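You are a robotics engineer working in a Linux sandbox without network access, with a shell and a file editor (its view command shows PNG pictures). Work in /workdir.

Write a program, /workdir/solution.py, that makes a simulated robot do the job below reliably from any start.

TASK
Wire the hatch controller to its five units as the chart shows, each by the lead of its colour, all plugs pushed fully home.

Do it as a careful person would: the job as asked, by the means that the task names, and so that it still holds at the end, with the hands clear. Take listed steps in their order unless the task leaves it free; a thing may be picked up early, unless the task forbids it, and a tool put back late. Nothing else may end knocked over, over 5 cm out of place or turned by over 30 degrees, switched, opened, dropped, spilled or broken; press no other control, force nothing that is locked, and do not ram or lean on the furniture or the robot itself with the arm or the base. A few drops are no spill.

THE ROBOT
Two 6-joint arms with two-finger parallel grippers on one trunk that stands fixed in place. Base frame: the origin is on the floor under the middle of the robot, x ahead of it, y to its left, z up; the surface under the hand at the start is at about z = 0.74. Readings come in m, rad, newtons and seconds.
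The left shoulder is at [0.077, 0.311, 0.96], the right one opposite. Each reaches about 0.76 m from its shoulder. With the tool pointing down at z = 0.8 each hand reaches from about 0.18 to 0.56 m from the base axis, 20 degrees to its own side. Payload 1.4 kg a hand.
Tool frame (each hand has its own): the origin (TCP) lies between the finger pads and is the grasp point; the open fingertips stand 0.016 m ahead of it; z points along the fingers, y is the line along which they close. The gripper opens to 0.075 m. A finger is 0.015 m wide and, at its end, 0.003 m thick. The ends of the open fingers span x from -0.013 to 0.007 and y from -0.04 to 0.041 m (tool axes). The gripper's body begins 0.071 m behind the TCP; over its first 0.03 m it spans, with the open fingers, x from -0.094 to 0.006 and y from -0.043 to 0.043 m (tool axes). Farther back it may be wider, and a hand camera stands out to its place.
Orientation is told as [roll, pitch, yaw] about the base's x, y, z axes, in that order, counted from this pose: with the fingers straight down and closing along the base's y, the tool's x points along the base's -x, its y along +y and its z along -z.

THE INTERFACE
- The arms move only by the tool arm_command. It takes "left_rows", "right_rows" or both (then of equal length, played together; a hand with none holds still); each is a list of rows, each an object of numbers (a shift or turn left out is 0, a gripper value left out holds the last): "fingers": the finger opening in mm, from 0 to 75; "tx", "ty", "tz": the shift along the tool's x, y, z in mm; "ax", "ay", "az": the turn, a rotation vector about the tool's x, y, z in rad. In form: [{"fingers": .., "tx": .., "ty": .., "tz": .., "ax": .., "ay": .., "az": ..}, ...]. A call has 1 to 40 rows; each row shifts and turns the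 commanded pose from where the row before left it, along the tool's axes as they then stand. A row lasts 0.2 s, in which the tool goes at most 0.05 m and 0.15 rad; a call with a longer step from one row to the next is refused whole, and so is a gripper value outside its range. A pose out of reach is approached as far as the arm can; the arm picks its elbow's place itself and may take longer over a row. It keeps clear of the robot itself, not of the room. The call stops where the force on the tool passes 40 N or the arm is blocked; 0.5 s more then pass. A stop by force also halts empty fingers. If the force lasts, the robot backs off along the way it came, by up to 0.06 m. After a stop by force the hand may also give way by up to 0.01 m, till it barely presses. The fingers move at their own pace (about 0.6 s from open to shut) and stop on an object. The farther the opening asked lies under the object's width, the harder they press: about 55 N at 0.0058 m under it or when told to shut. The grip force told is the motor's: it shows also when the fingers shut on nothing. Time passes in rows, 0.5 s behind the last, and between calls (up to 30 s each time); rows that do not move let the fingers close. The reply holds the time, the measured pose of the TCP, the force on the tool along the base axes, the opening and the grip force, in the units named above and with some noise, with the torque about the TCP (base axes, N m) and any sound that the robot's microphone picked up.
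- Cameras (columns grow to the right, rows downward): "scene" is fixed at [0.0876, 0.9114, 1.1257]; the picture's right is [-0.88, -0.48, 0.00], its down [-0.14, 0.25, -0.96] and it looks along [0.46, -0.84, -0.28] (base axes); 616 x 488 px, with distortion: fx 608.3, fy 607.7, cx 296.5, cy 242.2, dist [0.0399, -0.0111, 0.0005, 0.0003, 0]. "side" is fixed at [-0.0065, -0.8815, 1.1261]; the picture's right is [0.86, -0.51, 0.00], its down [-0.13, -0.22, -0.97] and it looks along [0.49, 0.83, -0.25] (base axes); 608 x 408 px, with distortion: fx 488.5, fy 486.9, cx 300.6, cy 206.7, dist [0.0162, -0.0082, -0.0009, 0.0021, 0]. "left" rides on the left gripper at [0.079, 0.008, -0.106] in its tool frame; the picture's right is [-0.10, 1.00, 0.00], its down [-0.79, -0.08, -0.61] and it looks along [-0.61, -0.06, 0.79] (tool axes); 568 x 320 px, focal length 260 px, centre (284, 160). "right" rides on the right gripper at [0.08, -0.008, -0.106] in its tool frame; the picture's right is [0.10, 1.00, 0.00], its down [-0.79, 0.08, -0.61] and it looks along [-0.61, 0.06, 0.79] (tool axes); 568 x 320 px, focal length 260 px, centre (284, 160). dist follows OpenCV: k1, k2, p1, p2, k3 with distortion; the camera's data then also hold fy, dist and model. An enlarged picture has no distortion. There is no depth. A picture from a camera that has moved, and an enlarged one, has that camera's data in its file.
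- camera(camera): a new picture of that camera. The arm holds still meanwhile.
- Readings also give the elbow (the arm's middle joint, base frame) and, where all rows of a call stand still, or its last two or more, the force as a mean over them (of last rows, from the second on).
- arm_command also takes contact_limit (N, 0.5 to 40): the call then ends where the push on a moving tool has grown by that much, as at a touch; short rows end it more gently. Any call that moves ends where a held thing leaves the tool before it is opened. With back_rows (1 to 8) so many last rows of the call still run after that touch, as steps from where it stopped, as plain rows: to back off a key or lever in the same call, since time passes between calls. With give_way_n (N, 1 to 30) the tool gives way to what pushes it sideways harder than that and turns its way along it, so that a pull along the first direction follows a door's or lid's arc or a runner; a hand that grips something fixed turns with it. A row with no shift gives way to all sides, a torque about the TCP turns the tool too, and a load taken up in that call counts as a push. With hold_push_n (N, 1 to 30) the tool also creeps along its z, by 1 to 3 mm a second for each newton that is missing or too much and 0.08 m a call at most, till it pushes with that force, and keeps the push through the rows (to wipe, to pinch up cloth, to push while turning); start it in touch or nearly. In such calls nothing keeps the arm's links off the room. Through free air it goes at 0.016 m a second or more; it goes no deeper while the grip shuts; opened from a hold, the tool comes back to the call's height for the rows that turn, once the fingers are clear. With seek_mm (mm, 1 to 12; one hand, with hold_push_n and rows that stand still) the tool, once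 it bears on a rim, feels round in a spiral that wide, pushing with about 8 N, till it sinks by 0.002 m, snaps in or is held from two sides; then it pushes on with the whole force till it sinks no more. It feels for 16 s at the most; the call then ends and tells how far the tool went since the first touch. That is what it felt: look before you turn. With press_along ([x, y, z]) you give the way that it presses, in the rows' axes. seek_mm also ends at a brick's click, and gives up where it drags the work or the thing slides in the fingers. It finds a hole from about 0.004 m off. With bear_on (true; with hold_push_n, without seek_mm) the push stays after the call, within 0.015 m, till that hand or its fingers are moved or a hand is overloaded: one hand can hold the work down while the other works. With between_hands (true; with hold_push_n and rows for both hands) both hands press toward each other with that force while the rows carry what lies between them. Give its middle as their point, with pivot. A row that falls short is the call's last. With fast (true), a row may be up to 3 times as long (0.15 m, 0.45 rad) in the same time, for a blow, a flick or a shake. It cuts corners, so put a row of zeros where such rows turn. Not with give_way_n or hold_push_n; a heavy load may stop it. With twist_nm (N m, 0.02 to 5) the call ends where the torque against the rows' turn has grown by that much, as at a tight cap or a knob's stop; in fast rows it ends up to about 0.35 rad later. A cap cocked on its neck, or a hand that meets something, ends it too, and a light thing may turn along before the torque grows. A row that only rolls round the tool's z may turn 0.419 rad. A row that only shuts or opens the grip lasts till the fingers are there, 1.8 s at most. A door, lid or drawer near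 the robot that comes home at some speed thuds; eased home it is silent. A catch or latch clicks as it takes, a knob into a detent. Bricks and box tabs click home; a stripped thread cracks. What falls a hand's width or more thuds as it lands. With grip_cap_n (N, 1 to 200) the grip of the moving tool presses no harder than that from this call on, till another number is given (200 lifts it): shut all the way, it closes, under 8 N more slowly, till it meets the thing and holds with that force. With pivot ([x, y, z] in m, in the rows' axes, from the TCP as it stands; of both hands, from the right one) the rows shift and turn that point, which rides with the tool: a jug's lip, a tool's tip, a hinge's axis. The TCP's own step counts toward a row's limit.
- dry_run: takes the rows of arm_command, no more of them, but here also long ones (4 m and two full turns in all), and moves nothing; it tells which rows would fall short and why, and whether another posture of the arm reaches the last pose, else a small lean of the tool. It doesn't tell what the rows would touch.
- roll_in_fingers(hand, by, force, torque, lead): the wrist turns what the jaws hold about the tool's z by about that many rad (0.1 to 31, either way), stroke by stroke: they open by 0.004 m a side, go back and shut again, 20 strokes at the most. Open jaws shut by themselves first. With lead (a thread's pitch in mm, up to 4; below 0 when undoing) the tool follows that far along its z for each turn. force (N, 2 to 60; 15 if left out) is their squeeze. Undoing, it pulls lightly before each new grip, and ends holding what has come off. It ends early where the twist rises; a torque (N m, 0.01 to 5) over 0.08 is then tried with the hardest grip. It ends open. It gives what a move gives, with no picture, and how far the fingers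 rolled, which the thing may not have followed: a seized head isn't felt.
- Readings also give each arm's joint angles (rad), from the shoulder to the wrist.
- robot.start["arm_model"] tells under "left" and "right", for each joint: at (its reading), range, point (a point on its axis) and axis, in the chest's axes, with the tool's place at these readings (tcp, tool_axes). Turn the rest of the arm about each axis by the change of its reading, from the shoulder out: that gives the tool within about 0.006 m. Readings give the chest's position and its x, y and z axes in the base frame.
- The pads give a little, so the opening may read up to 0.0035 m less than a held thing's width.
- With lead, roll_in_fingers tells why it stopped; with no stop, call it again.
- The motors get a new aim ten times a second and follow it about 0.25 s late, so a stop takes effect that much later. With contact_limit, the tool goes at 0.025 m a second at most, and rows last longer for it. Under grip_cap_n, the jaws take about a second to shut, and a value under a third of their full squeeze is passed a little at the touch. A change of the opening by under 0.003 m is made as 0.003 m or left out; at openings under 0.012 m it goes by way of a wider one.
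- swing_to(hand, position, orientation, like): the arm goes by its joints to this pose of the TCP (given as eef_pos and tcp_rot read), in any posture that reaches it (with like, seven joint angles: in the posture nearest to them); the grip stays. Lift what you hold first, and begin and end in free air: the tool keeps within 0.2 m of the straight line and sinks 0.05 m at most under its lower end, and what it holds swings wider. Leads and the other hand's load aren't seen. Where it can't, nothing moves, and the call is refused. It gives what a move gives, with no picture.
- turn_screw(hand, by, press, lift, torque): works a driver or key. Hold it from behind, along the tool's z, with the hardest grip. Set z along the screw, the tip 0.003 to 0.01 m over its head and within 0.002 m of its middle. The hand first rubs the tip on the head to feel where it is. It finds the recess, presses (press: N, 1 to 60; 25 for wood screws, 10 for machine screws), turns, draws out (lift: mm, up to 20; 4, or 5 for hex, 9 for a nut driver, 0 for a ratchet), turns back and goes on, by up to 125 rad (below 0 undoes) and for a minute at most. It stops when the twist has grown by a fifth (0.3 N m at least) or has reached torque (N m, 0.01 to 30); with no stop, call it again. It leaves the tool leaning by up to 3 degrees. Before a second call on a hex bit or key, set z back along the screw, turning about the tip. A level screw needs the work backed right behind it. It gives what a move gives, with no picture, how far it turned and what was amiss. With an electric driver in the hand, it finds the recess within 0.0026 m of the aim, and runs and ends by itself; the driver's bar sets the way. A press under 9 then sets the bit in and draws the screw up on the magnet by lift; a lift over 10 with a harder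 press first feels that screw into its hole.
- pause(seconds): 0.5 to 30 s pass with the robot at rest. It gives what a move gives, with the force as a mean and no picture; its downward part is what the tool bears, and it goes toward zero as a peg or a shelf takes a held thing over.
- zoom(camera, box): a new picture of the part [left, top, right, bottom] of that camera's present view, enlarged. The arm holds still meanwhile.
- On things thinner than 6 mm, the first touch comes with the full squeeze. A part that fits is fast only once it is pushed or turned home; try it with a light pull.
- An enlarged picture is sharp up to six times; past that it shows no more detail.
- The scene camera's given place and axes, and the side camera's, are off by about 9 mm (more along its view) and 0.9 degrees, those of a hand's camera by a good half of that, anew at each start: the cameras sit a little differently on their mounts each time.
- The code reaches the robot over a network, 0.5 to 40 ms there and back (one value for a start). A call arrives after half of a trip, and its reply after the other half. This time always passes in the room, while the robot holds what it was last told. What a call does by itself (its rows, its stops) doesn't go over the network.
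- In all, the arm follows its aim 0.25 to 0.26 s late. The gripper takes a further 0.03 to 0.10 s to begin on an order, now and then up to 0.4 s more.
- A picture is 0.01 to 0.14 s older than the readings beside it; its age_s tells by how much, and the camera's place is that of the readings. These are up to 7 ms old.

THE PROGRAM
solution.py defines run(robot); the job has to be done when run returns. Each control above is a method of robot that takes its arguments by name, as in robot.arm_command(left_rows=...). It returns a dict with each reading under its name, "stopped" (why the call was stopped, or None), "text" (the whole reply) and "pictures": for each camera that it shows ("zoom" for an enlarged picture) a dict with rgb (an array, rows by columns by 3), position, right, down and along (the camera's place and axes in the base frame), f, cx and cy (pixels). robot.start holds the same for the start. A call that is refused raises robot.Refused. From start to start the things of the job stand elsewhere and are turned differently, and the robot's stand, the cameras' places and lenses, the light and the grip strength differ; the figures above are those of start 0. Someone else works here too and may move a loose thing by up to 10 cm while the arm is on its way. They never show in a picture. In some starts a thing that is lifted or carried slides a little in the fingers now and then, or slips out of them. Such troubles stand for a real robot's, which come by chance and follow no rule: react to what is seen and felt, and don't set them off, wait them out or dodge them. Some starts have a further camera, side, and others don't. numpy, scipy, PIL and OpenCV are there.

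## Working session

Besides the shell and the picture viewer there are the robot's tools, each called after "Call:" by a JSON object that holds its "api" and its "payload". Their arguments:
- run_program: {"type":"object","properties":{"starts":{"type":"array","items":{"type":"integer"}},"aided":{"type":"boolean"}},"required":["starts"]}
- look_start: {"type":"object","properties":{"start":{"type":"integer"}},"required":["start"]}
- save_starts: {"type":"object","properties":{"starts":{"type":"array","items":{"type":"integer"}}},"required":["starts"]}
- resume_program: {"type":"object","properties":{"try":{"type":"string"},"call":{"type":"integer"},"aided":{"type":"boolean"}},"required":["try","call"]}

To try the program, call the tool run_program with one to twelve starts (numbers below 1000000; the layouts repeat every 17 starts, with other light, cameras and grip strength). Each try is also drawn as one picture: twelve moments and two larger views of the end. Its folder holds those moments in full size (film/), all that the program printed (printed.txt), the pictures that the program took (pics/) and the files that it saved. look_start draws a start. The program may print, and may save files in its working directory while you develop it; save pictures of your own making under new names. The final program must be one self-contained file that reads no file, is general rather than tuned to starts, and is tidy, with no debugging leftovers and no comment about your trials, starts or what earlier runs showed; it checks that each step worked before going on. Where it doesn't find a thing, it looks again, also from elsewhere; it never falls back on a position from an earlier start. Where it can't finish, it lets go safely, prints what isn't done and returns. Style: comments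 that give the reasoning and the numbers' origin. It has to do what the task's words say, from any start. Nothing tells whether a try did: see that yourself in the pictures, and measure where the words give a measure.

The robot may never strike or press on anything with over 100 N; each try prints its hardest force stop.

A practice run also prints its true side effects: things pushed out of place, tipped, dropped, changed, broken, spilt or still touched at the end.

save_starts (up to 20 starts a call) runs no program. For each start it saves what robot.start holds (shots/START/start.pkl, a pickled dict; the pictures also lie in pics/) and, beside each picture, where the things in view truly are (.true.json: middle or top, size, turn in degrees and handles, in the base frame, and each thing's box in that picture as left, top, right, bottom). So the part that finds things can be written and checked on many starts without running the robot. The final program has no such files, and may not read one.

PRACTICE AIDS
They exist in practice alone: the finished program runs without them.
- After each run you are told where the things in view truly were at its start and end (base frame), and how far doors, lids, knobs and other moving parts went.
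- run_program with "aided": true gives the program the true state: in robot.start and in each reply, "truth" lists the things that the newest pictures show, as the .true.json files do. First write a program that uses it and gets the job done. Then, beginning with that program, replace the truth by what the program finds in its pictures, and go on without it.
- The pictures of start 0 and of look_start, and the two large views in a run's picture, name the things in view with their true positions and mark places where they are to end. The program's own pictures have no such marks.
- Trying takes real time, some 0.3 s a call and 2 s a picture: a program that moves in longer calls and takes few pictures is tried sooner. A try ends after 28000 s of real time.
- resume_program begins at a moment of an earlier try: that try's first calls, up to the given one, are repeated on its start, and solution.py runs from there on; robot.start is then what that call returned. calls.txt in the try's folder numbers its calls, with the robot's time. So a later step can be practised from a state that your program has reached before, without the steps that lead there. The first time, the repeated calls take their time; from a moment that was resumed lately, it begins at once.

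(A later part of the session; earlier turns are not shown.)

```bash
cd /workdir && cat parts/60_grip.py parts/70_plugging.py
```

```text
# ---------------------------------------------------------------- taking up and laying down a plug

PAD = np.array([1.0, 0, 12.5]) * MM   # where a fingertip that is down on the table meets a grip's side
# The fingers lean toward the nose by tilt, or toward the cable if backward; they meet the grip back
# from its face and end rise over its underside.
Hold = namedtuple("Hold", "backward tilt back rise")
# To plug in, the fingers must lean and keep back far enough to pass under the boxes' upper edges.
PLUGGING_HOLDS = [Hold(False, tilt * DEG, back * MM, 0.5 * MM)
                  for back in (16, 19, 22, 14) for tilt in (35, 39, 31)]
MOVING_HOLDS = [Hold(backward, tilt * DEG, back * MM, 0.5 * MM)
                for back in (14, 19, 9, 23, 5) for tilt in (10, 0, 20, 28, -12, 35, 41) for backward in (False, True)]
HOVER = 50 * MM     # over a plug, from where the hand camera sees it between the fingers
LEEWAY = 6 * MM     # between each open finger and the grip
CARRY = 60 * MM     # over the table: above the plugs that are home, yet no height to fall from


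def holding(plug, hold):
    """The tool's pose in the plug's frame."""
    tool = tool_pose((0, 0, 0), np.pi * hold.backward, hold.tilt)
    lowest = carry(tool, np.array([(6, 0, 17), (-1, 0, 17)]) * MM)[:, 2].min()
    return pose((-hold.back - carry(tool, PAD)[0], 0, hold.rise - plug.height / 2 - lowest)) @ tool


def cable_in_the_way(table, plug, place, hold):
    """The share of the ground on which the fingers come down and shut that cables cover."""
    beside = [(x * MM - hold.back, way * (plug.width / 2 + y * MM), 2.5 * MM - plug.height / 2)
              for x in range(-6, 7, 2) for y in (4, 6, 8, 10) for way in (-1, 1)]
    return table.cables(carry(place, beside), PLUGS).mean()


def choose_hold(arm, plug, place, holds, spare=0.12):
    """The first of the holds with the least cable in the way that the arm can take, and that share."""
    cable = {back: cable_in_the_way(arm.table, plug, place, holds[0]._replace(back=back))
             for back in {hold.back for hold in holds}}
    for hold in sorted(holds, key=lambda h: round(cable[h.back], 1)):
        tools = [raised(place @ holding(plug, hold), height) for height in np.linspace(0, HOVER, 4)]
        _, roll, stretch = arm.posture(tools[0])
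        if (abs(roll) < 2.3 and stretch < 1.03 and arm.clearance(tools, plug.width + 2 * LEEWAY) > 50 * MM * spare
                and all(arm.reach(tool, spare) is not None for tool in (tools[0], tools[-1]))):
            return hold, cable[hold.back]
    return None, 1.0


def look_closely(arm, plug, expected):
    """Where a plug lies, by the camera of the hand over it."""
    look, spot = arm.look_at_panel(), carry(expected, plug.middle)
    arm.learn(look)
    view = arm.table.view(look, arm.enlarge(look, spot, 3))
    place, share, count = fit_plug(plug, expected, [view], LYING, (5, 3, 2, 1, 0.6))
    trace("close", plug.colour, round(share, 2), count, (inverse(expected) @ place)[:3, 3] / MM, view=view, plug=plug, place=place)
    if share > 0.7 and count > 50:
        return place, view
    for other in sorted(thick_spots(view, plug), key=lambda s: norm(s - spot)):
        place = recognise(view, plug, other) if norm(other - spot) < 30 * MM else None
        if place is not None:
            return place, view
    raise Hindered(f"the {plug.colour} plug is no longer where it was")


def take(arm, plug, place, hold):
    """Shut the fingers on a plug's grip and lift it; gives the plug's pose in the tool's frame."""
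    opening, relative = plug.width + 2 * LEEWAY, holding(plug, hold)
    arm.travel(raised(place @ relative, HOVER), fingers=opening)
    seen, view = look_closely(arm, plug, place)
    if distance(place, seen) > TURN_LEVER * 20 * DEG or norm((seen - place)[:3, 3]) > 15 * MM:
        raise Hindered(f"the {plug.colour} plug lies otherwise than it seemed")
    arm.move(raised(seen @ relative, HOVER / 2), step=STEADY)
    place, view = look_closely(arm, plug, seen)
    if norm((seen - place)[:3, 3]) > LEEWAY:
        raise Hindered(f"the {plug.colour} plug has moved")
    arm.move(place @ relative, step=SLOW, touching=True)
    trace("down", (inverse(place) @ arm.tool @ inverse(relative))[:3, 3] / MM)
    arm.set_fingers(0)
    trace("width", arm.opening / MM)
    if not has_grip(arm, plug):
        arm.set_fingers(opening)
        raise Hindered(f"the fingers didn't shut on the {plug.colour} grip alone")
    held = inverse(relative)   # the fingers have centred the plug and turned it their way
    held[[0, 2], 3] = (inverse(arm.tool) @ place)[[0, 2], 3]
    return held


def has_grip(arm, plug):
    """The pads give by up to 3.5 mm; a cable alone reads 5 mm at most, one beside the grip 3 mm more than it."""
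    return -3.5 * MM < arm.opening - plug.width < 0.8 * MM


def lift(arm, held):
    """Up, and a little toward the cable, in case that is taut."""
    place = arm.tool @ held
    arm.move(pose((arm.cal.table + CARRY - place[2, 3]) * UP - 10 * MM * place[:3, 0]) @ arm.tool, step=STEADY)


def bring(arm, plug, held, goal):
    """Carry the held plug to over a goal; from behind the row it goes round the end, so that its cable does."""
    table, start = arm.table, arm.tool @ held
    (depth, goal_depth), (right, goal_right) = table.across([start[:3, 3], goal[:3, 3]])
    beside = np.sign(right) * max(abs(right), ROW_END + 45 * MM)
    corners = [(depth, right)]
    if depth < 30 * MM and (depth < 0 or abs(right) > ROW_END):
        corners += [(depth, beside)] * int(abs(beside - right) > 10 * MM)
        corners += [(max(goal_depth, 0.12), beside)] * int(abs(goal_right) < ROW_END + 30 * MM)
    corners = np.array(corners + [(goal_depth, goal_right)])
    run = np.cumsum(norm(np.diff(corners, axis=0)) + 1e-6)
    swing = sum(arm.posture(goal @ inverse(held))[:2]) - sum(arm.posture(arm.tool)[:2])
    tools = [pose(table.spot(*corner, CARRY), turn(UP * swing * (share - 1)) @ goal[:3, :3]) @ inverse(held)
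             for corner, share in zip(corners[1:], run / run[-1])]
    arm.travel(*[tool for tool in tools[:-1] if arm.reach(tool) is not None], tools[-1], step=0.028)
    if not has_grip(arm, plug):
        raise Hindered(f"the {plug.colour} plug has slipped out")


def lay_down(arm, plug, held, goal):
    arm.learn(arm.look_at_panel())
    goal = raised(goal, arm.cal.table + plug.height / 2 + MM - goal[2, 3])
    arm.move(raised(goal, 10 * MM) @ inverse(held), goal @ inverse(held), step=STEADY, touching=True)
    arm.set_fingers(plug.width + 2 * LEEWAY)


# ---------------------------------------------------------------- plugging in

# Doubt of a held plug's pose: the fingers fix its side position, yaw and roll, but it can slide and pitch.
HELD = (1.5 * MM, 0.5 * MM, 0.8 * MM, 0.6 * DEG, 3.5 * DEG, 1.2 * DEG)
# Doubt of the pose of a plug in a socket: only its depth is open.
SEATED = (5 * MM, 0.3 * MM, 0.2 * MM, 0.6 * DEG, 0.6 * DEG, 0.6 * DEG)
# Pushes (N): one that only seats the nose, one that drives it some way in if it has found the hole,
# and those that send it home. Push fits need up to 24 N; the arm stops at a reading of 40 N.
TOUCH, PROBE, HOME_PUSHES = 5, 13, (24, 28)


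def measure_held(arm, plug, held):
    """The plug's pose in the tool's frame, by sight."""
    look = arm.look(False)
    shot = arm.enlarge(look, carry(arm.tool @ held, plug.middle), 4.5)
    view = View(shot, arm.camera, np.zeros(shot.grey.shape, np.uint8), arm.cal.table)
    place, share, count = fit_plug(plug, arm.tool @ held, [view], HELD)
    trace("held", plug.colour, six(inverse(arm.tool @ held) @ place), round(share, 2), count, arm.opening / MM, view=view, plug=plug, place=place, tool=arm.tool, held=held, opening=arm.opening)
    return inverse(arm.tool) @ place


def nose_offset(arm, plug, held, name):
    """Where the tip of the held plug is in the socket's frame, by sight of the panel."""
    look = arm.look_at_panel()
    if not arm.cal.place(look):
        raise Hindered(f"the surroundings of {name} are not to be seen")
    return carry(inverse(arm.cal.socket(name)) @ arm.cal.tool(look) @ held, (plug.nose, 0, 0))


def push(arm, held, name, force, advance):
    """Push along the socket's axis, following the plug by advance, and ease off; gives what was heard.

    The joints are springs, so a force is commanded as the aims that it would take. It rises and falls
    within one call, since a call that ends under load counts as blocked.
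    """
    socket, start = arm.cal.socket(name), arm.tool
    rising = np.linspace(0, 1, 7)[1:]
    course = [(share, TOUCH + (force - TOUCH) * share) for share in rising] + [(1, force)] * 2
    course += [(1, force + (TOUCH - force) * share) for share in rising]
    return arm.send([arm.strained(pose(socket[:3, 0] * advance * share) @ start, socket[:3, 3], socket[:3, 0] * load)
                     for share, load in course])


def enter(arm, plug, held, name):
    """Bring the nose into the hole; gives the plug's pose in the hand and how deep the nose is."""
    def facing(gap):
        return arm.cal.socket(name) @ pose((-plug.nose - gap, *bias)) @ inverse(held)

    bias = np.zeros(2)
    arm.move(facing(30 * MM), step=STEADY)
    # The holes take a nose from about 1.2 mm off. If it meets the front, neighbouring places are tried.
    for offset in np.array([(0, 0), (0, 0), (0, 1.5), (0, -1.5), (1.3, 0), (-1.3, 0), (0, 3), (0, -3)]) * MM:
        arm.learn(arm.look_at_panel())
        held = measure_held(arm, plug, held)
        if arm.clearance([facing(-plug.nose)], arm.opening) < 0:
            raise Hindered(f"the {plug.colour} plug has slid too far in the fingers")
        # A slow, steady approach keeps every joint sliding; small corrections would stick and jump.
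        arm.move(facing(12 * MM), step=SLOW)
        arm.learn(arm.look_at_panel())
        arm.move(facing(3 * MM), step=SLOW)
        before = nose_offset(arm, plug, held, name)
        arm.move(facing(-5 * MM), step=SLOW, touching=True)
        socket = arm.cal.socket(name)
        arm.send([arm.strained(arm.tool, socket[:3, 3], socket[:3, 0] * TOUCH)])
        touched = nose_offset(arm, plug, held, name)
        heard = push(arm, held, name, PROBE, 2 * MM)
        probed = nose_offset(arm, plug, held, name)
        trace("enter", name, bias / MM, before / MM, touched / MM, probed / MM, heard)
        if probed[0] > 4.5 * MM or probed[0] > max(touched[0] + 1.3 * MM, 1.5 * MM):
            return held, probed[0], heard
        bias += 0.7 * (offset - touched[1:])
        arm.move(pose(-10 * MM * socket[:3, 0]) @ arm.tool, facing(24 * MM), step=0.01)
    raise Hindered(f"the {plug.colour} plug doesn't go into {name}")


def seated_depth(arm, look, plug, name):
    """How far the plug in a socket stands out from home, or None if no plug is seen there."""
    socket = arm.cal.socket(name)
    middle = carry(socket, plug.middle)
    shot = arm.enlarge(look, middle, min(norm(arm.camera[:3, 3] - middle) / 0.04, 6))
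    view = arm.table.view(look, shot, blocks=[])
    place, share, count = fit_plug(plug, socket, [view], SEATED, (5, 3, 2, 1, 0.6))
    trace("seated", name, six(inverse(socket) @ place), round(share, 2), count, view=view, plug=plug, place=place)
    return -(inverse(socket) @ place)[0, 3] if share > 0.35 and count > 30 else None


def plug_in(arm, plug, held, name):
    """Push the held plug home and let go of it."""
    bring(arm, plug, held, arm.cal.socket(name) @ pose((-plug.nose - 30 * MM, 0, 0)))
    held, depth, heard = enter(arm, plug, held, name)
    for force in HOME_PUSHES:
        heard += push(arm, held, name, force, max(plug.nose - depth, 0))
        depth = nose_offset(arm, plug, held, name)[0]
        trace("pushed", force, (depth - plug.nose) / MM, heard)
        if "snap" in heard:
            break
    arm.send([arm.q + arm.sag])
    arm.set_fingers(plug.width + 2 * LEEWAY)
    arm.move(pose((-3 * MM, 0, HOVER)) @ arm.tool, step=STEADY)
    look = arm.look_at_panel()
    arm.learn(look)
    short = seated_depth(arm, look, plug, name)
    if short is None or short > 1.5 * MM:
        raise Hindered(f"the {plug.colour} plug isn't home in {name}")
    arm.table.home.add(name)
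```

```bash
cd /workdir && cat parts/80_job.py; cat dev/main.py dev/build.sh dev/logwrap.py
```

```text
# ---------------------------------------------------------------- the job

# The wiring chart: each lead's colour and the two sockets that it joins.
WIRING = {"white": ("LAMP", "port 3"), "green": ("SENSOR", "port 2"), "red": ("MOTOR", "port 1"),
          "yellow": ("port 5", "SCREEN"), "blue": ("port 4", "READER")}
# The task leaves the order free. In this one no finished lead comes to lie over the plugs that wait
# in front of the row, and those are gone before yellow and red are brought across from its ends.
ORDER = ("port 4", "LAMP", "port 3", "SENSOR", "port 2", "READER", "SCREEN", "port 5", "MOTOR", "port 1")
LANE = 0.17      # before the fronts: clear of most loops of finished leads, and still well on the table
SLACK = 0.27     # two plugs of a lead (0.4 m) can be this far apart before one turns or drags the other
# Where the hand cameras look from: x, y outward, z of the TCP, yaw outward and tilt in degrees.
PARK = (0.24, 0.43, 0.98, -20, 2)
LOOKOUTS = [(0.45, 0.42, 0.95, -12, 5), (0.28, 0.10, 0.96, -10, 0), (0.46, 0.49, 0.92, -55, 5),
            (0.30, 0.50, 0.96, 30, 0), (0.25, 0.14, 0.90, -30, -15), (0.28, 0.30, 0.96, 0, 0)]
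PLAIN_GROUND = [(0.30, 0.42, 0.85, 20, 0), (0.27, 0.36, 0.85, 0, 0), (0.33, 0.48, 0.85, 40, 0),
                (0.28, 0.45, 0.82, -30, 0), (0.30, 0.25, 0.82, 60, 0)]
PANEL_VIEWS = [(0.33, 0.13, 0.92, -8, 35), (0.36, -0.05, 0.86, 0, 30), (0.35, 0.20, 0.86, 15, 45),
               (0.36, 0.24, 0.85, -25, 20), (0.36, 0.33, 0.83, -5, 35)]


def station(arm, x, y, z, yaw, tilt):
    return tool_pose((x, arm.outward * y, z), arm.outward * yaw * DEG, tilt * DEG)


def lead_of(name):
    """A socket's plug, the socket at its lead's other end, and 1 if it is the right one of the two, else -1."""
    colour, ends = next(item for item in WIRING.items() if name in item[1])
    other = ends[1 - ends.index(name)]
    return PLUGS[colour], other, np.sign(SOCKETS[name][0] - SOCKETS[other][0])


class Job:
    def __init__(self, robot):
        self.cal = Calibration(robot.start)
        self.table = Table(self.cal)
        adrift = set()
        self.arms = [Arm(robot, self.table, side, adrift) for side in SIDES]
        self.load = None   # the arm that has a plug, the plug, and its pose in the tool's frame

    def survey(self):
        """Calibrate each arm by looks at its own fingertips and, from several sides, at the panel."""
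        for arm in self.arms:
            arm.move(station(arm, *PARK))
        for arm in self.arms:
            for place in PLAIN_GROUND:
                arm.move(station(arm, *place), fingers=60 * MM)
                if arm.measure_fingertips():
                    break
            found = False
            for place in PANEL_VIEWS:
                arm.move(station(arm, *place), fingers=20 * MM)
                look = arm.look()
                ahead = (self.cal.panel[0, 3], arm.tool[1, 3], self.cal.panel[2, 3])
                row = arm.frame.pixels(carry(inverse(arm.camera), ahead))[1]
                for share in (0.25, 0.75):
                    arm.crop(look, np.array([share * arm.frame.size[0], row]), 2)
                found = found or self.cal.add_first(look) > 0
                if found:
                    self.cal.add(look)
                    trace("survey", arm.side, arm.learn(look))
            arm.move(station(arm, *PARK), fingers=WIDE_OPEN)
            if not found:
                raise Hindered(f"the {arm.side} camera doesn't find the controller")
        for arm in self.arms:
            self.overlook(arm, blocks=self.table.blocks()[:len(BOXES)])
        self.table.find_chart()
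        trace("panel", self.cal.values[24:27] / MM, self.cal.values[27] / DEG, "chart", self.table.chart, self.cal.fingertips.keys())

    def overlook(self, arm, blocks=None):
        """All that a hand camera sees, in four enlarged pictures that overlap by a plug's length."""
        look = arm.look()
        shots = [arm.crop(look, arm.frame.size * corner, 1.8) for corner in product((0, 1), repeat=2)]
        arm.learn(look)
        views = [self.table.view(look, shot, blocks) for shot in shots]
        self.table.views += views
        return look, views

    def scan(self, arm, plug, places):
        """Add the loose plugs of a lead that an arm sees to those found so far."""
        look, views = self.overlook(arm)
        tried = []
        for spot in (spot for view in views for spot in thick_spots(view, plug)):
            known = tried + [carry(place, plug.middle) for place in places]
            in_reach = min(norm((spot - a.chain.points[0])[:2]) for a in self.arms) < 0.72
            if in_reach and all(norm(spot - other) > 15 * MM for other in known):
                tried.append(spot)
                place = recognise(self.table.view(look, arm.enlarge(look, spot, 6)), plug, spot)
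                if place is not None and all(norm(carry(place - p, plug.middle)) > 10 * MM for p in places):
                    places.append(place)
        return sum(view.leads[plug.colour].sum() for view in views)

    def find(self, plug, count):
        """The poses of a lead's loose plugs. Looks from other places too while some are missing."""
        self.table.views, places = [], []
        seen = {arm: self.scan(arm, plug, places) for arm in self.arms}
        for pair in zip(LOOKOUTS[::2], LOOKOUTS[1::2]):
            for arm in sorted(self.arms, key=seen.get, reverse=True):
                for lookout in pair:
                    if len(places) < count:
                        arm.travel(station(arm, *lookout))
                        self.scan(arm, plug, places)
                self.park(arm)
        if not places:
            raise Hindered(f"no loose {plug.colour} plug is to be seen")
        return places

    def park(self, arm):
        if distance(arm.tool, station(arm, *PARK)) > 0.03:
            low = self.cal.table + CARRY - arm.tool[2, 3]
            if low > 0:
                arm.move(raised(arm.tool, low), step=STEADY)
            arm.travel(station(arm, *PARK))
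            arm.set_fingers(WIDE_OPEN)

    def pluggers(self, name):
        """The arms that can push a plug into a socket, the nearer first. The elbow must stay bent."""
        tool = self.cal.socket(name) @ holding(lead_of(name)[0], PLUGGING_HOLDS[0])
        arms = sorted(self.arms, key=lambda arm: arm.posture(tool)[2])
        return [arm for arm in arms if arm is arms[0] or arm.posture(tool)[2] < 0.93]

    def places_to_lay(self, plug, mate):
        """Poses on the table in front of the row and beside it, and what their surroundings cost."""
        cell = 3 * MM
        depth, right = np.meshgrid(np.arange(-0.12, LANE + 0.05, cell), np.arange(-0.52, 0.52, cell))
        ground = self.table.spot(depth, right, 2.5 * MM)
        taken = self.table.cables(ground, [colour for colour in PLUGS if colour != plug.colour])
        if mate is not None:
            taken |= norm(ground - carry(mate, plug.middle)) < 30 * MM
        room = cv2.distanceTransform((~taken).astype(np.uint8), cv2.DIST_L2, 0) * cell
        ground, room, depth, right = (a[::5, ::5] for a in (ground, room, depth, right))
        fit = (depth < LANE + 5 * MM) & (np.abs(right) < 0.47) & (self.table.clearance(ground) > 50 * MM)
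        turns = np.array([level_pose((0, 0, 0), yaw) @ pose(-plug.middle) for yaw in np.arange(0, 360, 10) * DEG])
        places = np.tile(turns, (fit.sum(), 1, 1, 1))
        places[..., :3, 3] += ground[fit][:, None] + (plug.height / 2 - 2.5 * MM) * UP
        crowding = 8 * np.maximum(35 * MM - room[fit], 0)
        return places.reshape(-1, 4, 4), np.repeat(crowding, len(turns))

    def best_move(self, plug, place, end, mate, wish):
        """How a plug is best laid down elsewhere: (what that gains, arm, hold, goal), or None.

        wish tells the cost of places by depth, right and heading, counted as a distance (m). The right
        end of a lead (end = 1) turns by way of pointing right and the left one of pointing left, or its
        cable would be twisted once round.
        """
        def unwound(poses):
            return wrap(tool_yaw(poses) + end * np.pi / 2) - end * np.pi / 2

        def cost(poses):
            return wish(*self.table.across((poses @ np.r_[plug.middle, 1])[..., :3]), unwound(poses))

        goals, crowding = self.places_to_lay(plug, mate)
        gains, moves = cost(place) - cost(goals) - crowding, []
        for arm, backward in product(self.arms, (False, True)):
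            hold, cable = choose_hold(arm, plug, place, [h for h in MOVING_HOLDS if h.backward == backward])
            if hold is None:
                continue
            tools = goals @ holding(plug, hold)
            bearing, roll, stretch = arm.posture(tools)
            swing = bearing + roll - sum(arm.posture(place @ holding(plug, hold))[:2])
            likely = np.flatnonzero((np.abs(roll) < 1.95) & (stretch < 0.98)
                                    & (np.abs(swing - unwound(goals) + unwound(place)) < np.pi))
            for i in likely[np.argsort(-gains[likely])][:300]:
                if arm.reach(tools[i], 0.12) is not None and arm.clearance([tools[i]], 30 * MM) > 12 * MM:
                    moves.append((gains[i] - 0.1 * cable, arm, hold, goals[i]))
                    break
        return max(moves, key=lambda move: move[0], default=None)

    def pick_up(self, arm, plug, place, hold):
        held = take(arm, plug, place, hold)
        self.load = arm, plug, held
        lift(arm, held)
        return held

    def shift(self, plug, place, move):
        gain, arm, hold, goal = move
        trace("SHIFT", plug.colour, arm.side, where(self, place), "->", where(self, goal), round(gain, 3), show(hold))
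        held = self.pick_up(arm, plug, place, hold)
        bring(arm, plug, held, goal)
        lay_down(arm, plug, held, goal)
        self.load = None

    def advance(self, name):
        """Look, and do the next thing toward having a socket's plug home."""
        plug, other, end = lead_of(name)
        socket_right = SOCKETS[name][0] * MM
        places = self.find(plug, 1 if other in self.table.home else 2)
        places.sort(key=lambda place: -end * self.table.across(place[:3, 3])[1])   # so the ends never cross
        place, leash = places[0], np.inf
        mate = places[-1] if len(places) > 1 else None
        if other in self.table.home:
            mate, leash = self.cal.socket(other), 0.34
        here = np.array(self.table.across(carry(place, plug.middle)))
        there = here if mate is None else np.array(self.table.across(carry(mate, plug.middle)))

        def strain(depth, right, anchor, length):
            return 3 * np.maximum(np.hypot(depth - anchor[0], right - anchor[1]) - length, 0)

        if mate is not None and other not in self.table.home:
            if norm(there - (0.03, socket_right)) > SLACK and there[0] < 0.10:
                # The other plug will be dragged along, and could catch on a box: it comes out first.
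                leash = SLACK
                outside = there[1] if there[0] > 0 and abs(there[1]) < ROW_END else np.sign(there[1]) * 0.44
                move = self.best_move(plug, mate, -end, place, lambda depth, right, yaw: (
                    np.hypot(depth - LANE + 0.01, 0.7 * (right - outside)) + 0.03 * np.abs(yaw - end * 70 * DEG)
                    + strain(depth, right, here, SLACK)))
                if move and self.table.across(carry(move[3], plug.middle))[0] > there[0] + 25 * MM:
                    return self.shift(plug, mate, move)
            elif end * (socket_right - there[1]) < 30 * MM and abs(socket_right - there[1]) < 0.2 and name == ORDER[0]:
                # The other plug has to wait, and would be buried under the next leads: it goes to its own side.
                move = self.best_move(plug, mate, -end, place, lambda depth, right, yaw: (
                    np.hypot(depth - 0.07, right - socket_right + end * 0.06) + 0.05 * np.abs(yaw)
                    + (end * (socket_right - right) < 40 * MM)))
                if move and move[0] > 0.5:
                    return self.shift(plug, mate, move)
        pluggers = self.pluggers(name)
        choices = [(*choose_hold(arm, plug, place, PLUGGING_HOLDS), arm) for arm in pluggers]
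        hold, cable, arm = min(choices, key=lambda choice: round(choice[1], 1))
        if hold is None or cable > 0.25 or leash == SLACK:
            base = np.array(self.table.across(pluggers[0].chain.points[0]))
            move = self.best_move(plug, place, end, mate, lambda depth, right, yaw: (
                strain(depth, right, base, 0.40) / 2 + strain(depth, right, there, leash) + 0.04 * np.abs(yaw)
                + 0.3 * np.abs(depth - LANE) + 0.05 * np.abs(right - socket_right)))
            if move and (hold is None or cable > 0.25 or move[0] > 0.05):
                return self.shift(plug, place, move)
        if hold is None:
            raise Hindered(f"the {plug.colour} plug lies where no hand can take it")
        trace("PLUG", name, plug.colour, arm.side, where(self, place), show(hold), round(cable, 2))
        plug_in(arm, plug, self.pick_up(arm, plug, place, hold), name)
        self.load = None

    def clear_hands(self):
        """Lay down what a hand still holds, and park both arms."""
        if self.load:
            (arm, plug, held), self.load = self.load, None
            arm.anchor()
            if has_grip(arm, plug):
                place = arm.tool @ held
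                arm.move(pose(-25 * MM * place[:3, 0]) @ arm.tool, step=0.01, touching=True)
                goals, crowding = self.places_to_lay(plug, None)
                costs = crowding + norm((goals - place)[:, :3, 3]) + 0.1 * np.abs(wrap(tool_yaw(goals) - heading(place)))
                goal = next(goals[i] for i in np.argsort(costs) if arm.reach(goals[i] @ inverse(held), 0.12) is not None)
                bring(arm, plug, held, goal)
                lay_down(arm, plug, held, goal)
            arm.set_fingers(plug.width + 2 * LEEWAY)
        for arm in self.arms:
            self.park(arm)

    def attempt(self, step, *arguments):
        try:
            step(*arguments)
            return True
        except Hindered as trouble:
            print(f"Trying anew: {trouble}.")
            return False

    def wire(self):
        self.survey()
        for name in ORDER:
            for _ in range(8):
                if name not in self.table.home:
                    self.attempt(self.advance, name)
                    any(self.attempt(self.clear_hands) for _ in range(3))
        print("home:", sorted(self.table.home))


def run(robot):
    Job(robot).wire()
main = _run
#!/bin/bash
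# build.sh [main.py]: lib for offline use; with a main, a logging solution.py
cd /workdir; cat parts/*.py > dev/lib.py
if [ -n "$1" ]; then (cat parts/*.py; cat dev/logwrap.py; cat $1) > solution.py; fi


import pickle as _pickle, time as _time, traceback as _tb
np.set_printoptions(precision=2, suppress=True, linewidth=200)
_out = open('out.txt', 'w'); say = print; _L = None
def print(*a, **k): say(*a, **k, file=_out, flush=True)
def notes(o): return [t for t in o['text'].split('\n') if not t.startswith(('left_', 'right_', 'chest', 'time_s', 'head pan', 'left joints', 'right joints', 'stops so far', 'heard: snap'))]
def six(T): return np.r_[T[:3, 3] / MM, turn_vector(T[:3, :3]) / DEG]
def where(job, T): return '(d%d u%d %d°)' % (*(np.array(job.table.across(carry(T, (-0.014, 0, 0)))) / MM), heading(T) / DEG)
def show(h): return '%s t%d b%d r%.1f' % ('back' if h.backward else 'fwd', round(h.tilt / DEG), round(h.back / MM), h.rise / MM)
def _png(a): return cv2.imencode('.png', a)[1]
def trace(*a, **k):
    i = ''
    if k:
        v = k.pop('view', None); i = '#%d' % len(_L.extra)
        if v is not None: k.update(camera=v.camera, hidden=_png(v.hidden), table=v.table, call=v.shot.call)
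        if 'plug' in k: k['plug'] = k['plug'].colour
        _L.extra.append(dict(k, kind=a[0]))
    print('%4d %5.0f %s%s' % (len(_L.log), _L.now, '' if a[0].isupper() else '   ', ' '.join('%.2f' % x if isinstance(x, float) else str(x) for x in a)), i)
_shot_init = Shot.__init__
def _init(s, p): _shot_init(s, p); s.call = p.get('call')
Shot.__init__ = _init
class Log:
    def __init__(s, r): s.r = r; s.log = []; s.start = r.start; s.Refused = r.Refused; s.tag = ''; s.extra = []; s.now = 0
    def __getattr__(s, n):
        f = getattr(s.r, n)
        def g(**k):
            t = _time.time(); o = f(**k); s.now = o.get('time_s', s.now)
            d = {a: b for a, b in o.items() if a != 'pictures'}
            for p in o.get('pictures', {}).values(): p['call'] = len(s.log)
            d['pictures'] = {c: dict(p, rgb=cv2.imencode('.jpg', p['rgb'], [cv2.IMWRITE_JPEG_QUALITY, 97, cv2.IMWRITE_JPEG_SAMPLING_FACTOR, cv2.IMWRITE_JPEG_SAMPLING_FACTOR_444])[1]) for c, p in o.get('pictures', {}).items()}
            s.log.append((n, k, d, _time.time() - t, s.tag))
            if n in ('arm_command', 'swing_to') and notes(o): trace('NOTE', notes(o))
            return o
        return g
    def dump(s):
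        _pickle.dump((s.start, s.log), open('log.pkl', 'wb')); _pickle.dump(s.extra, open('extra.pkl', 'wb'))
_run = run
def run(robot):
    global _L
    _L = Log(robot); t = _time.time()
    try: main(_L)
    except Exception: print(_tb.format_exc()[-1200:]); say('EXC')
    finally: _L.dump(); print('real', round(_time.time() - t), 'cpu', round(_time.process_time()))
```

```bash
cd /workdir && cat parts/30_calibration.py parts/35_fingers.py parts/40_plugs.py
```

```text
# ---------------------------------------------------------------- calibration by sight
# The joints read a few degrees off and the cameras sit some millimetres off, anew at each start.
# Every look at the panel is kept, and all are fitted together with these unknowns.

TABLE_GUESS = 0.74
# Standard deviations before anything is seen: the brief's 2 to 6 degrees, which lie mostly in the
# base and wrist joints, and its figures for a hand camera's mount.
JOINT_DOUBT = np.array([2.0, 0.8, 0.8, 3.0, 2.0, 3.0]) * DEG
MOUNT_DOUBT = np.array([6 * MM] * 3 + [0.35 * DEG] * 3)
PANEL_DOUBT = np.array([0.3, 0.3, 2 * MM, 20 * DEG])
# What is left from one posture to the next: play in the gears, by joint.
PLAY = np.array([0.08, 0.04, 0.04, 0.08, 0.1, 0.12]) * DEG
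# The links bend under their weight: rad per N m about each joint, and masses (kg) for that torque.
BENDING = np.array([0, 0.05, 0.03, 0.4, 0.8, 0.8]) * DEG
LINK_MASSES = np.array([0, 1.5, 1.0, 0.45, 0.4, 0.7])
# The point of a fingertip that the hand camera sees foremost: tool x, y past the opening, z.
FINGERTIP = np.array([5.5, 2.3, 17.0]) * MM


class Look:
    """What one hand camera saw while its arm stood still."""

    def __init__(self, side, q, opening):
        self.side, self.q, self.opening = side, q, opening
        self.shots, self.marks = [], {}
        self.play = np.zeros(6)


def ray_residuals(camera, points, slopes, sigmas, tolerance):
    """Weighted misses of rays, and their derivative by a shift of the points."""
    seen = carry(inverse(camera), points)
    ideal = seen[:, :2] / seen[:, 2:]
    weight = 1 / np.hypot(sigmas, norm(ideal - slopes) / tolerance)   # Cauchy: strays count little
    by_seen = np.concatenate([np.broadcast_to(np.eye(2), (len(seen), 2, 2)), -ideal[:, :, None]], axis=2)
    by_point = by_seen @ camera[:3, :3].T * (weight / seen[:, 2])[:, None, None]
    return ((ideal - slopes) * weight[:, None]).ravel(), by_point


class Calibration:
    """Where the tools, the cameras and the panel truly are."""

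    def __init__(self, start):
        self.chains = {s: Chain(start, s) for s in SIDES}
        self.given_mounts = {}
        for side in SIDES:
            p = start["pictures"][side]
            axes = turn(turn_vector(np.column_stack([p["right"], p["down"], p["along"]])))
            self.given_mounts[side] = inverse(self.chains[side].tool) @ pose(p["position"], axes)
        # For each arm six joint offsets and the mount's shift and turn; then the panel's x, y, z, yaw.
        self.expected = np.r_[np.zeros(24), 0.5, 0.0, TABLE_GUESS + SOCKET_HEIGHT, 0.0]
        self.doubt = np.r_[np.tile(np.r_[JOINT_DOUBT, MOUNT_DOUBT], 2), PANEL_DOUBT]
        self.values = self.expected.copy()
        self.looks = []
        self.fingertips = {}   # side: (points in the tool's frame, slopes, standard deviations)

    def arm_values(self, side):
        return self.values[12 * SIDES.index(side):][:12]

    @property
    def panel(self):
        return level_pose(self.values[24:27], self.values[27])

    @property
    def table(self):
        return self.values[26] - SOCKET_HEIGHT

    def socket(self, name):
        return self.panel @ pose(on_front(SOCKETS[name][0], 0))

    def mount(self, side):
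        values = self.arm_values(side)
        given = self.given_mounts[side]
        return pose(given[:3, 3] + values[6:9], turn(values[9:12]) @ given[:3, :3])

    def joint_errors(self, side, q):
        """True less read joint angles."""
        tool, points, axes = self.chains[side].links(q)
        centres = (points + np.vstack([points[1:], tool[:3, 3]])) / 2
        levers = np.triu(np.einsum("ijk,ik->ij", centres - points[:, None], axes @ skew(UP)))
        return self.arm_values(side)[:6] + BENDING * 9.81 * (levers @ LINK_MASSES)

    def links(self, side, q, play=0.0):
        return self.chains[side].links(q + self.joint_errors(side, q) + play)

    def tool(self, look):
        return self.links(look.side, look.q, look.play)[0]

    def camera(self, look):
        return self.tool(look) @ self.mount(look.side)

    def _linearise(self, look, tolerance):
        points, slopes, sigmas = (np.array(a) for a in zip(*look.marks.values()))
        tool, pivots, axes = self.links(look.side, look.q, look.play)
        camera, panel = tool @ self.mount(look.side), self.panel
        points = carry(panel, points)
        miss, by_point = ray_residuals(camera, points, slopes, sigmas, tolerance)
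        moves = np.zeros((len(points), 3, 28))   # of each point relative to the camera
        first = 12 * SIDES.index(look.side)
        moves[:, :, first:first + 6] = np.cross(points[:, None] - pivots, axes).transpose(0, 2, 1)
        moves[:, :, first + 6:first + 9] = -tool[:3, :3]
        moves[:, :, first + 9:first + 12] = skew(points - camera[:3, 3]) @ tool[:3, :3]
        moves[:, :, 24:27] = np.eye(3)
        moves[:, :, 27] = np.cross(UP, points - panel[:3, 3])
        return miss, (by_point @ moves).reshape(-1, 28), first

    def fit(self, tolerances=(3, 2)):
        """One Gauss-Newton step per tolerance (in standard deviations) for stray matches."""
        for tolerance in tolerances:
            normal = np.diag(self.doubt ** -2)
            slope = normal @ (self.values - self.expected)
            for side, (points, slopes, sigmas) in self.fingertips.items():
                mount, first = self.mount(side), 12 * SIDES.index(side) + 6
                miss, by_point = ray_residuals(mount, points, slopes, sigmas, 1e3)
                jac = np.concatenate([-by_point, by_point @ skew(points - mount[:3, 3])], 2).reshape(-1, 6)
                normal[first:first + 6, first:first + 6] += jac.T @ jac
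                slope[first:first + 6] += jac.T @ miss
            plays = []
            for look in (k for k in self.looks if k.marks):
                # Each look's own play is eliminated (Schur complement), and recovered below.
                miss, jac, first = self._linearise(look, tolerance)
                own = jac[:, first:first + 6]
                spread = np.linalg.inv(own.T @ own + np.diag(PLAY ** -2))
                shared, own_slope = own.T @ jac, own.T @ miss + look.play / PLAY ** 2
                normal += jac.T @ jac - shared.T @ spread @ shared
                slope += jac.T @ miss - shared.T @ spread @ own_slope
                plays.append((look, spread, shared, own_slope))
            step = -np.linalg.solve(normal, slope)
            self.values += step
            for look, spread, shared, own_slope in plays:
                look.play = look.play - spread @ (own_slope + shared @ step)

    def misses(self, look):
        """How far each mark of a look lies from the fitted model, in standard deviations."""
        panel = inverse(self.camera(look)) @ self.panel
        misses = {}
        for mark, (point, slopes, sigma) in look.marks.items():
            seen = carry(panel, point)
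            misses[mark] = float(norm(seen[:2] / seen[2] - slopes) / sigma)
        return misses

    def add(self, look, reach=6.0):
        """Match the panel's marks in a look and take it into the fit; tells how many held."""
        if look not in self.looks:
            self.looks.append(look)
        look.marks = match_marks(look.shots, inverse(self.camera(look)) @ self.panel, reach)
        self.fit((12, 4, 2))
        held = {m: look.marks[m] for m, miss in self.misses(look).items() if miss < 5}
        look.marks = held if len(held) >= 3 else {}
        if not look.marks:
            look.play = np.zeros(6)
        self.fit((2,))
        return len(look.marks)

    def add_first(self, look):
        """As add, for an arm of which nothing is known yet. Changes nothing if it fails."""
        camera = self.camera(look)
        likeness, panel = find_controller(look.shots[0], camera)
        on_controller = [m for m in MARKS if m[0] in DIGITS]
        look.marks = match_marks(look.shots, inverse(camera) @ panel, 5.0, on_controller)
        if likeness < 0.5 or len(look.marks) < 6:
            return 0
        self.looks.append(look)
        self.fit((1e3, 1e3, 100, 10))
        self.add(look)
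        return self.add(look)

    def place(self, look):
        """Find only this look's play, for an arm that a contact bends; tells whether that held."""
        look.marks = match_marks(look.shots, inverse(self.camera(look)) @ self.panel, 8.0)
        if len(look.marks) < 3:
            return False
        give = 6 * PLAY
        for tolerance in (100, 12, 4, 2):
            miss, jac, first = self._linearise(look, tolerance)
            own = jac[:, first:first + 6]
            look.play = look.play - np.linalg.solve(own.T @ own + np.diag(give ** -2),
                                                    own.T @ miss + look.play / give ** 2)
        return sum(miss < 5 for miss in self.misses(look).values()) >= 3


def find_fingertip(shot, mount, point):
    """Slopes of the ray to the fingertip at a point of the tool's frame, dark against the table."""
    to_camera, way = inverse(mount), np.sign(point[1])
    seen = carry(to_camera, point)
    expected, scale = shot.pixels(seen), shot.f / seen[2] * MM
    # The finger's round end is the outline's foremost point, looking ahead and a little outward.
    ahead = shot.pixels(carry(to_camera, point + (0, 0.25 * way * MM, MM))) - expected
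    grey = blur(shot.grey, 1.0)
    cut = cv2.threshold(np.minimum(grey, np.percentile(grey, 70)).astype(np.uint8), 0, 1, cv2.THRESH_OTSU)[0]
    dark = cv2.morphologyEx((grey <= cut).astype(np.uint8), cv2.MORPH_OPEN, disc(scale))
    labels = cv2.connectedComponents(dark)[1]
    tips = []
    for label in set(labels[-1]) - {0}:   # the fingers come in over the picture's lower edge
        pixels = np.argwhere(labels == label)[:, ::-1]
        behind = (pixels @ ahead).max() / norm(ahead) - pixels @ ahead / norm(ahead)
        tip = np.average(pixels, axis=0, weights=np.clip(0.6 - behind / scale, 0, None))
        area = np.sum(norm(pixels - tip) < 6 * scale) / scale ** 2   # mm^2 of the last 6 mm
        if shot.shows(tip, 10) and 18 < area < 40:
            tips.append(tip)
    return shot.slopes(min(tips, key=lambda t: norm(t - expected))) if tips else None


# Sections of a finger, in mm: tool z, least and greatest x, thickness. From the brief and close-ups.
FINGER = np.array([(17.5, -2, 6.5, 3.5), (-3, -17, 7.5, 5.5), (-35, -47, 7.5, 19), (-71, -94, 7.5, 32)])


def finger_corners(way, opening, first):
    """Corners (tool frame) of the piece of a finger between two of its sections."""
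    return np.array([(x * MM, way * (opening / 2 + y * MM), z * MM)
                     for z, back, front, thick in FINGER[first:first + 2]
                     for x in (back, front) for y in (0, thick)])


def fill_outline(image, pixels, value=1):
    hull = cv2.convexHull(np.round(np.clip(pixels, -1e4, 1e4) * 16).astype(np.int32))
    cv2.fillConvexPoly(image, hull, value, shift=4)


def gripper_mask(shot, mount, opening):
    """The pixels that the hand's own gripper hides."""
    mask, to_camera = np.zeros(shot.grey.shape, np.uint8), inverse(mount)
    body = np.array([(x, y, z) for x in (-94, 8) for y in (-75, 75) for z in (-60, -75)]) * MM
    pieces = [finger_corners(way, opening, i) for way in (-1, 1) for i in range(len(FINGER) - 1)]
    for corners in pieces + [body]:
        fill_outline(mask, shot.pixels(carry(to_camera, corners)))
    return cv2.dilate(mask, disc(shot.f * 0.008))


def hand_points(opening):
    """Points (tool frame) on the edges of the fingers, the gripper's body and the hand camera."""
    fingers = [np.linspace(*np.split(finger_corners(way, opening, i), 2), 6).reshape(-1, 3)
               for way in (-1, 1) for i in range(len(FINGER) - 1)]
    body = list(product((-94, -60, -27, 6), (-48, 0, 48), (-71, -100, -135, -170)))
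    camera = list(product((64, 94), (-23, 23), (-91, -121)))
    return np.vstack(fingers + [np.array(body + camera) * MM])


# ---------------------------------------------------------------- plugs
# A plug's frame: the origin in the middle of the grip's front face, x along the nose, z up.

class Plug:
    """The shape of a lead's two plugs. Sizes are given in mm, as measured in close-ups."""

    def __init__(self, colour, section, nose_section, nose):
        grip, edge, boot = 28.0, 1.5, 10.0   # the grip's length and edge radius, the boot's length
        self.colour, self.round = colour, len(section) == 1
        self.width, self.height = section[0] * MM, section[-1] * MM
        self.nose, self.grip, self.boot = nose * MM, grip * MM, boot * MM
        self.middle = np.array([-self.grip / 2, 0, 0])
        angles = (np.arange(32) + 0.5) * 2 * np.pi / 32
        circle = np.c_[np.cos(angles), np.sin(angles)]
        rings = []
        for bend in np.linspace(0, np.pi / 2, 4):
            across, back = edge * np.cos(bend), edge * (1 - np.sin(bend))
            if self.round:   # a sharp front edge and a rounded rear one
                ring = circle * (section[0] / 2 - edge + across)
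                rings += [(0, ring), (back - grip, ring)]
            else:
                ring = np.sign(circle) * (np.array(section) / 2 - edge) + circle * across
                rings += [(-back, ring), (back - grip, ring)]
        cone = [(-grip, circle * 7.7 / 2), (-grip - boot, circle * 5.6 / 2)]
        pin = [(x, (circle if self.round else np.sign(circle)) * nose_section / 2) for x in (0, nose)]
        self.parts = [np.vstack([np.c_[np.full(32, x), ring] for x, ring in part]) * MM
                      for part in (rings, cone, pin)]


PLUGS = {p.colour: p for p in (
    Plug("white", (13,), (5.5,), 10), Plug("red", (13,), (5.5,), 10), Plug("green", (12,), (3.5,), 14),
    Plug("blue", (17, 10), (12, 4.5), 9), Plug("yellow", (17, 14), (11.8, 7.8), 13))}


def tint(rgb, colour):
    """How much of a lead's colour pixels hold. It is 0 for grey, except for the white lead."""
    r, g, b = np.moveaxis(rgb, -1, 0)
    if colour == "red":
        return r - 1.35 * g + 0.35 * b - np.maximum(b - g, 0)
    if colour == "green":
        return g - np.maximum(r, b)
    if colour == "blue":
        return b - np.maximum(r, g)
    if colour == "yellow":
        return np.minimum(r, g) - b
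    return np.minimum(np.minimum(r, g), b)


def purity(rgb, colour):
    """0 for grey to 1 for a coloured lead, in light or shade. 15 keeps the grain of dark parts out."""
    return np.clip(tint(rgb, colour) / (rgb.max(axis=-1) + 15) / 0.3 - 0.33, 0, 1)


class View:
    """A shot with its camera's pose, freed of its colour cast, and what is hidden in it."""

    def __init__(self, shot, camera, hidden, table):
        self.shot, self.camera, self.hidden, self.table = shot, camera, hidden, table
        cast = np.median((shot.rgb[::4, ::4] + 1.0) / (shot.grey[::4, ::4, None] + 1), axis=(0, 1))
        self.rgb = blur((shot.rgb / np.clip(cast, 0.85, 1.15)).astype(np.float32), 0.7)

    def pixels(self, points):
        return self.shot.pixels(carry(inverse(self.camera), points))

    def scale(self, point):
        """Pixels per mm at a point."""
        return self.shot.f * MM / np.maximum(carry(inverse(self.camera), point)[..., 2], 0.03)

    def pick(self, image, pixels):
        columns, rows = np.moveaxis(np.clip(np.round(pixels), 0, self.shot.size - 1).astype(int), -1, 0)
        return image[rows, columns]

    def clear(self, pixels):
        return self.shot.shows(pixels) & (self.pick(self.hidden, pixels) == 0)

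    def at_height(self, pixels, height):
        """Where the rays through pixels come down to a height; far off for rays that don't."""
        rays = self.shot.rays(pixels) @ self.camera[:3, :3].T
        return self.camera[:3, 3] + rays * ((height - self.camera[2, 3]) / np.minimum(rays[..., 2:], -0.02))

    @cached_property
    def table_scale(self):
        pixels = np.stack(np.meshgrid(*map(np.arange, self.shot.size)), axis=-1)
        return self.scale(self.at_height(pixels, self.table)).astype(np.float32)

    @cached_property
    def leads(self):
        """For each lead the pixels of its colour. White is what stands out from the median over 60 mm."""
        scale = np.clip(np.median(self.table_scale), 0.5, 10)
        shrink = max(1, int(2 * scale))
        small, hidden = self.shot.grey[::shrink, ::shrink].astype(np.uint8), self.hidden[::shrink, ::shrink] > 0
        small[hidden] = 0 if hidden.all() else np.percentile(small[~hidden], 60)
        ground = cv2.resize(cv2.medianBlur(small, 2 * int(30 * scale / shrink) + 1), self.shot.size.tolist())
        masks = {colour: purity(self.rgb, colour) > 0.5 for colour in PLUGS if colour != "white"}
        masks["white"] = tint(self.rgb, "white") > 1.12 * ground
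        return {colour: mask & (self.hidden == 0) for colour, mask in masks.items()}


def outline(plug, place, view):
    """Points (plug frame) 0.7 mm apart on the outline of grip and boot, with normals in the picture."""
    scale = view.scale(place[:3, 3])
    projected = [view.pixels(carry(place, part)).astype(np.float32) for part in plug.parts]
    loops = [cv2.convexHull(p, returnPoints=False).ravel() for p in projected]
    loops = [np.r_[loop, loop[0]] for loop in loops]
    sides = [np.diff(p[loop], axis=0) for p, loop in zip(projected, loops)]
    outward = [s[:, ::-1] * (1, -1) / (norm(s)[:, None] + 1e-9) for s in sides]
    nose_in_front = carry(inverse(place), view.camera[:3, 3])[0] > 0
    points, normals = [], []
    for i in (0, 1):
        run = np.r_[0, np.cumsum(norm(sides[i]) + 1e-9)]
        at = np.linspace(0, run[-1], int(min(run[-1] / (0.7 * scale), 300)), endpoint=False)
        on = np.column_stack([np.interp(at, run, plug.parts[i][loops[i], k]) for k in range(3)])
        pixels = view.pixels(carry(place, on))
        keep = on[:, 0] > -plug.grip - plug.boot + 0.3 * MM   # the cable goes on from the boot's end
        for k in [1 - i, 2][:1 + nose_in_front]:
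            beyond = np.einsum("ijk,jk->ij", pixels[:, None] - projected[k][loops[k][:-1]], outward[k])
            keep &= beyond.max(axis=1) > 0.5 * scale
        points.append(on[keep])
        normals.append(outward[i][np.searchsorted(run, at, side="right") - 1][keep])
    return np.vstack(points), np.vstack(normals)


def find_edges(plug, place, view, reach):
    """Where the plug's colour ends, within reach mm of its expected outline.

    Gives outline points, their normals, the pixels found, and how many points were in view.
    """
    scale = view.scale(place[:3, 3])
    points, normals = outline(plug, place, view)
    pixels = view.pixels(carry(place, points))
    shown = view.clear(pixels) & view.clear(pixels + 3 * normals)
    points, normals, pixels = points[shown], normals[shown], pixels[shown]
    if not len(points):
        return points, normals, pixels, 0
    half = int(reach * scale) + 4
    steps = np.arange(-half, half + 1.0)
    colours = sample(view.rgb, pixels[:, None] + steps[:, None] * normals[:, None])
    level = tint(colours, plug.colour)
    fall, border = -np.gradient(level, axis=1), np.zeros(level.shape, bool)
    if plug.colour == "white":   # its shaded side is no lighter than the table, only than its shadow
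        border[:, 3:-3] = level[:, 1:-5] > 1.12 * level[:, 6:]
    else:
        inside = purity(colours, plug.colour) > 0.5
        border[:, 3:-3] = inside[:, 1:-5] & ~inside[:, 6:]
    merit = fall * border / (1 + (steps / half) ** 2)
    rows, best = np.arange(len(points)), np.clip(merit.argmax(axis=1), 1, 2 * half - 1)
    shift = peak_shift(fall[rows, best - 1], fall[rows, best], fall[rows, best + 1])
    found = merit[rows, best] > 1.0
    edges = pixels + (steps[best] + np.clip(shift, -1, 1))[:, None] * normals
    return points[found], normals[found], edges[found], len(points)


def fit_plug(plug, guess, views, doubt, reaches=(3, 2, 1, 0.6)):
    """Fit the plug's outline to its edges in the views.

    doubt holds the guess's standard deviations along and about the plug's own axes.
    Gives the pose, the share of the outline in view that agrees with it, and that part's count.
    """
    place, agree, shown = guess, 0, 0
    for reach in reaches:
        edges = [(view, *find_edges(plug, place, view, reach)) for view in views]
        shown = sum(e[4] for e in edges)
        for _ in range(3):
            off = inverse(guess) @ place
            normal = np.diag(np.asarray(doubt) ** -2.0)
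            slope, agree = normal @ np.r_[off[:3, 3], turn_vector(off[:3, :3])], 0
            for view, points, normals, found, _ in edges:
                if not len(points):
                    continue
                scale, relative = view.scale(place[:3, 3]), inverse(view.camera) @ place
                seen = carry(relative, points)
                miss = np.sum((view.shot.pixels(seen) - found) * normals, axis=1)
                by_seen = np.c_[normals, -np.sum(normals * seen[:, :2], axis=1) / seen[:, 2]]
                by_point = by_seen * view.shot.f / seen[:, 2:] @ relative[:3, :3]
                jac = np.c_[by_point, np.cross(points, by_point)]
                sigma = np.hypot(0.6, 0.12 * scale)
                weight = sigma ** -2 / (1 + (miss / max(sigma, 0.25 * reach * scale)) ** 2) ** 2
                normal += jac.T @ (jac * weight[:, None])
                slope += jac.T @ (miss * weight)
                agree += int(np.sum(np.abs(miss) < 2 * sigma))
            step = -np.linalg.solve(normal, slope)
            place = place @ pose(step[:3], turn(step[3:]))
    return place, agree / max(shown, 1), agree


def thick_spots(view, plug):
    """Places on the table where the lead's colour is wider than a cable: maybe its plugs."""
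    # Cables are at most 6 mm thick, grips at least 10 mm; a white one loses a third in the shade.
    least, scale = 3.4 if plug.colour == "white" else 4.2, view.table_scale
    radius = cv2.distanceTransform(view.leads[plug.colour].astype(np.uint8), cv2.DIST_L2, 0) / scale
    cores = ((radius - 0.3 / scale > least) & (scale > 0.5)).astype(np.uint8)
    count, labels, _, middles = cv2.connectedComponentsWithStats(cores)
    spots = []
    for label in range(1, count):
        core = labels == label
        if radius[core].max() < 18 and 8 < np.sum(scale[core] ** -2) < 1500:
            spots.append(view.at_height(middles[label], view.table + plug.height / 2))
    return spots


def match_plug(view, plug, spot):
    """The level poses near a spot whose outlines lie best on edges that fall outward, best first."""
    scale = view.scale(spot)   # the search works at one sample per mm
    if plug.colour == "white":
        signal = 2.5 * np.log(tint(view.rgb, "white") + 10)
    else:
        signal = purity(view.rgb, plug.colour)
    half, slack = 45, 12
    middle = view.pixels(spot)
    places = middle + np.stack(np.meshgrid(*[np.arange(-half - slack, half + slack + 1)] * 2), -1) * scale
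    patch = blur(sample(blur(signal, 0.5 * scale), places), 0.7)
    fall = -np.stack(np.gradient(patch)[::-1], axis=-1) * view.clear(places)[..., None]
    fall = (fall / (norm(fall)[..., None] + 0.08)).astype(np.float32)
    matches = []
    for yaw in np.arange(0, 360, 10) * DEG:
        place = level_pose(spot, yaw) @ pose(-plug.middle)
        points, normals = outline(plug, place, view)
        cells = np.round(half + (view.pixels(carry(place, points)) - middle) / scale)
        columns, rows = np.clip(cells, 0, 2 * half).astype(int).T
        pattern = np.zeros((2 * half + 1, 2 * half + 1, 2), np.float32)
        np.add.at(pattern, (rows, columns), normals / len(points))
        score = cv2.matchTemplate(fall, pattern, cv2.TM_CCORR)
        row, col = np.unravel_index(score.argmax(), score.shape)
        found = view.at_height(middle + (np.array([col, row]) - slack) * scale, spot[2])
        matches.append((float(score[row, col]), pose(found - spot) @ place))
    peaks = [m for i, m in enumerate(matches) if m[0] >= max(matches[i - 1][0], matches[i - 35][0])]
    return sorted(peaks, key=lambda m: -m[0])


# Doubt of a lying plug's pose: free on the table, but only a cable under it can raise or tip it.
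LYING = (20 * MM, 20 * MM, 2 * MM, 1.5 * DEG, 2 * DEG, 12 * DEG)


def recognise(view, plug, spot):
    """The pose of a plug that lies near a spot, or None. True fits have shares of 0.8 and more."""
    fits = [fit_plug(plug, guess, [view], LYING) for score, guess in match_plug(view, plug, spot)[:2] if score > 0.25]
    place, share, count = max(fits, key=lambda fit: fit[1] * fit[2], default=(None, 0, 0))
    trace("recognise", plug.colour, spot, [(round(f[1], 2), f[2]) for f in fits], view=view, plug=plug, place=place)
    return place if share > 0.55 and count > 50 else None
```

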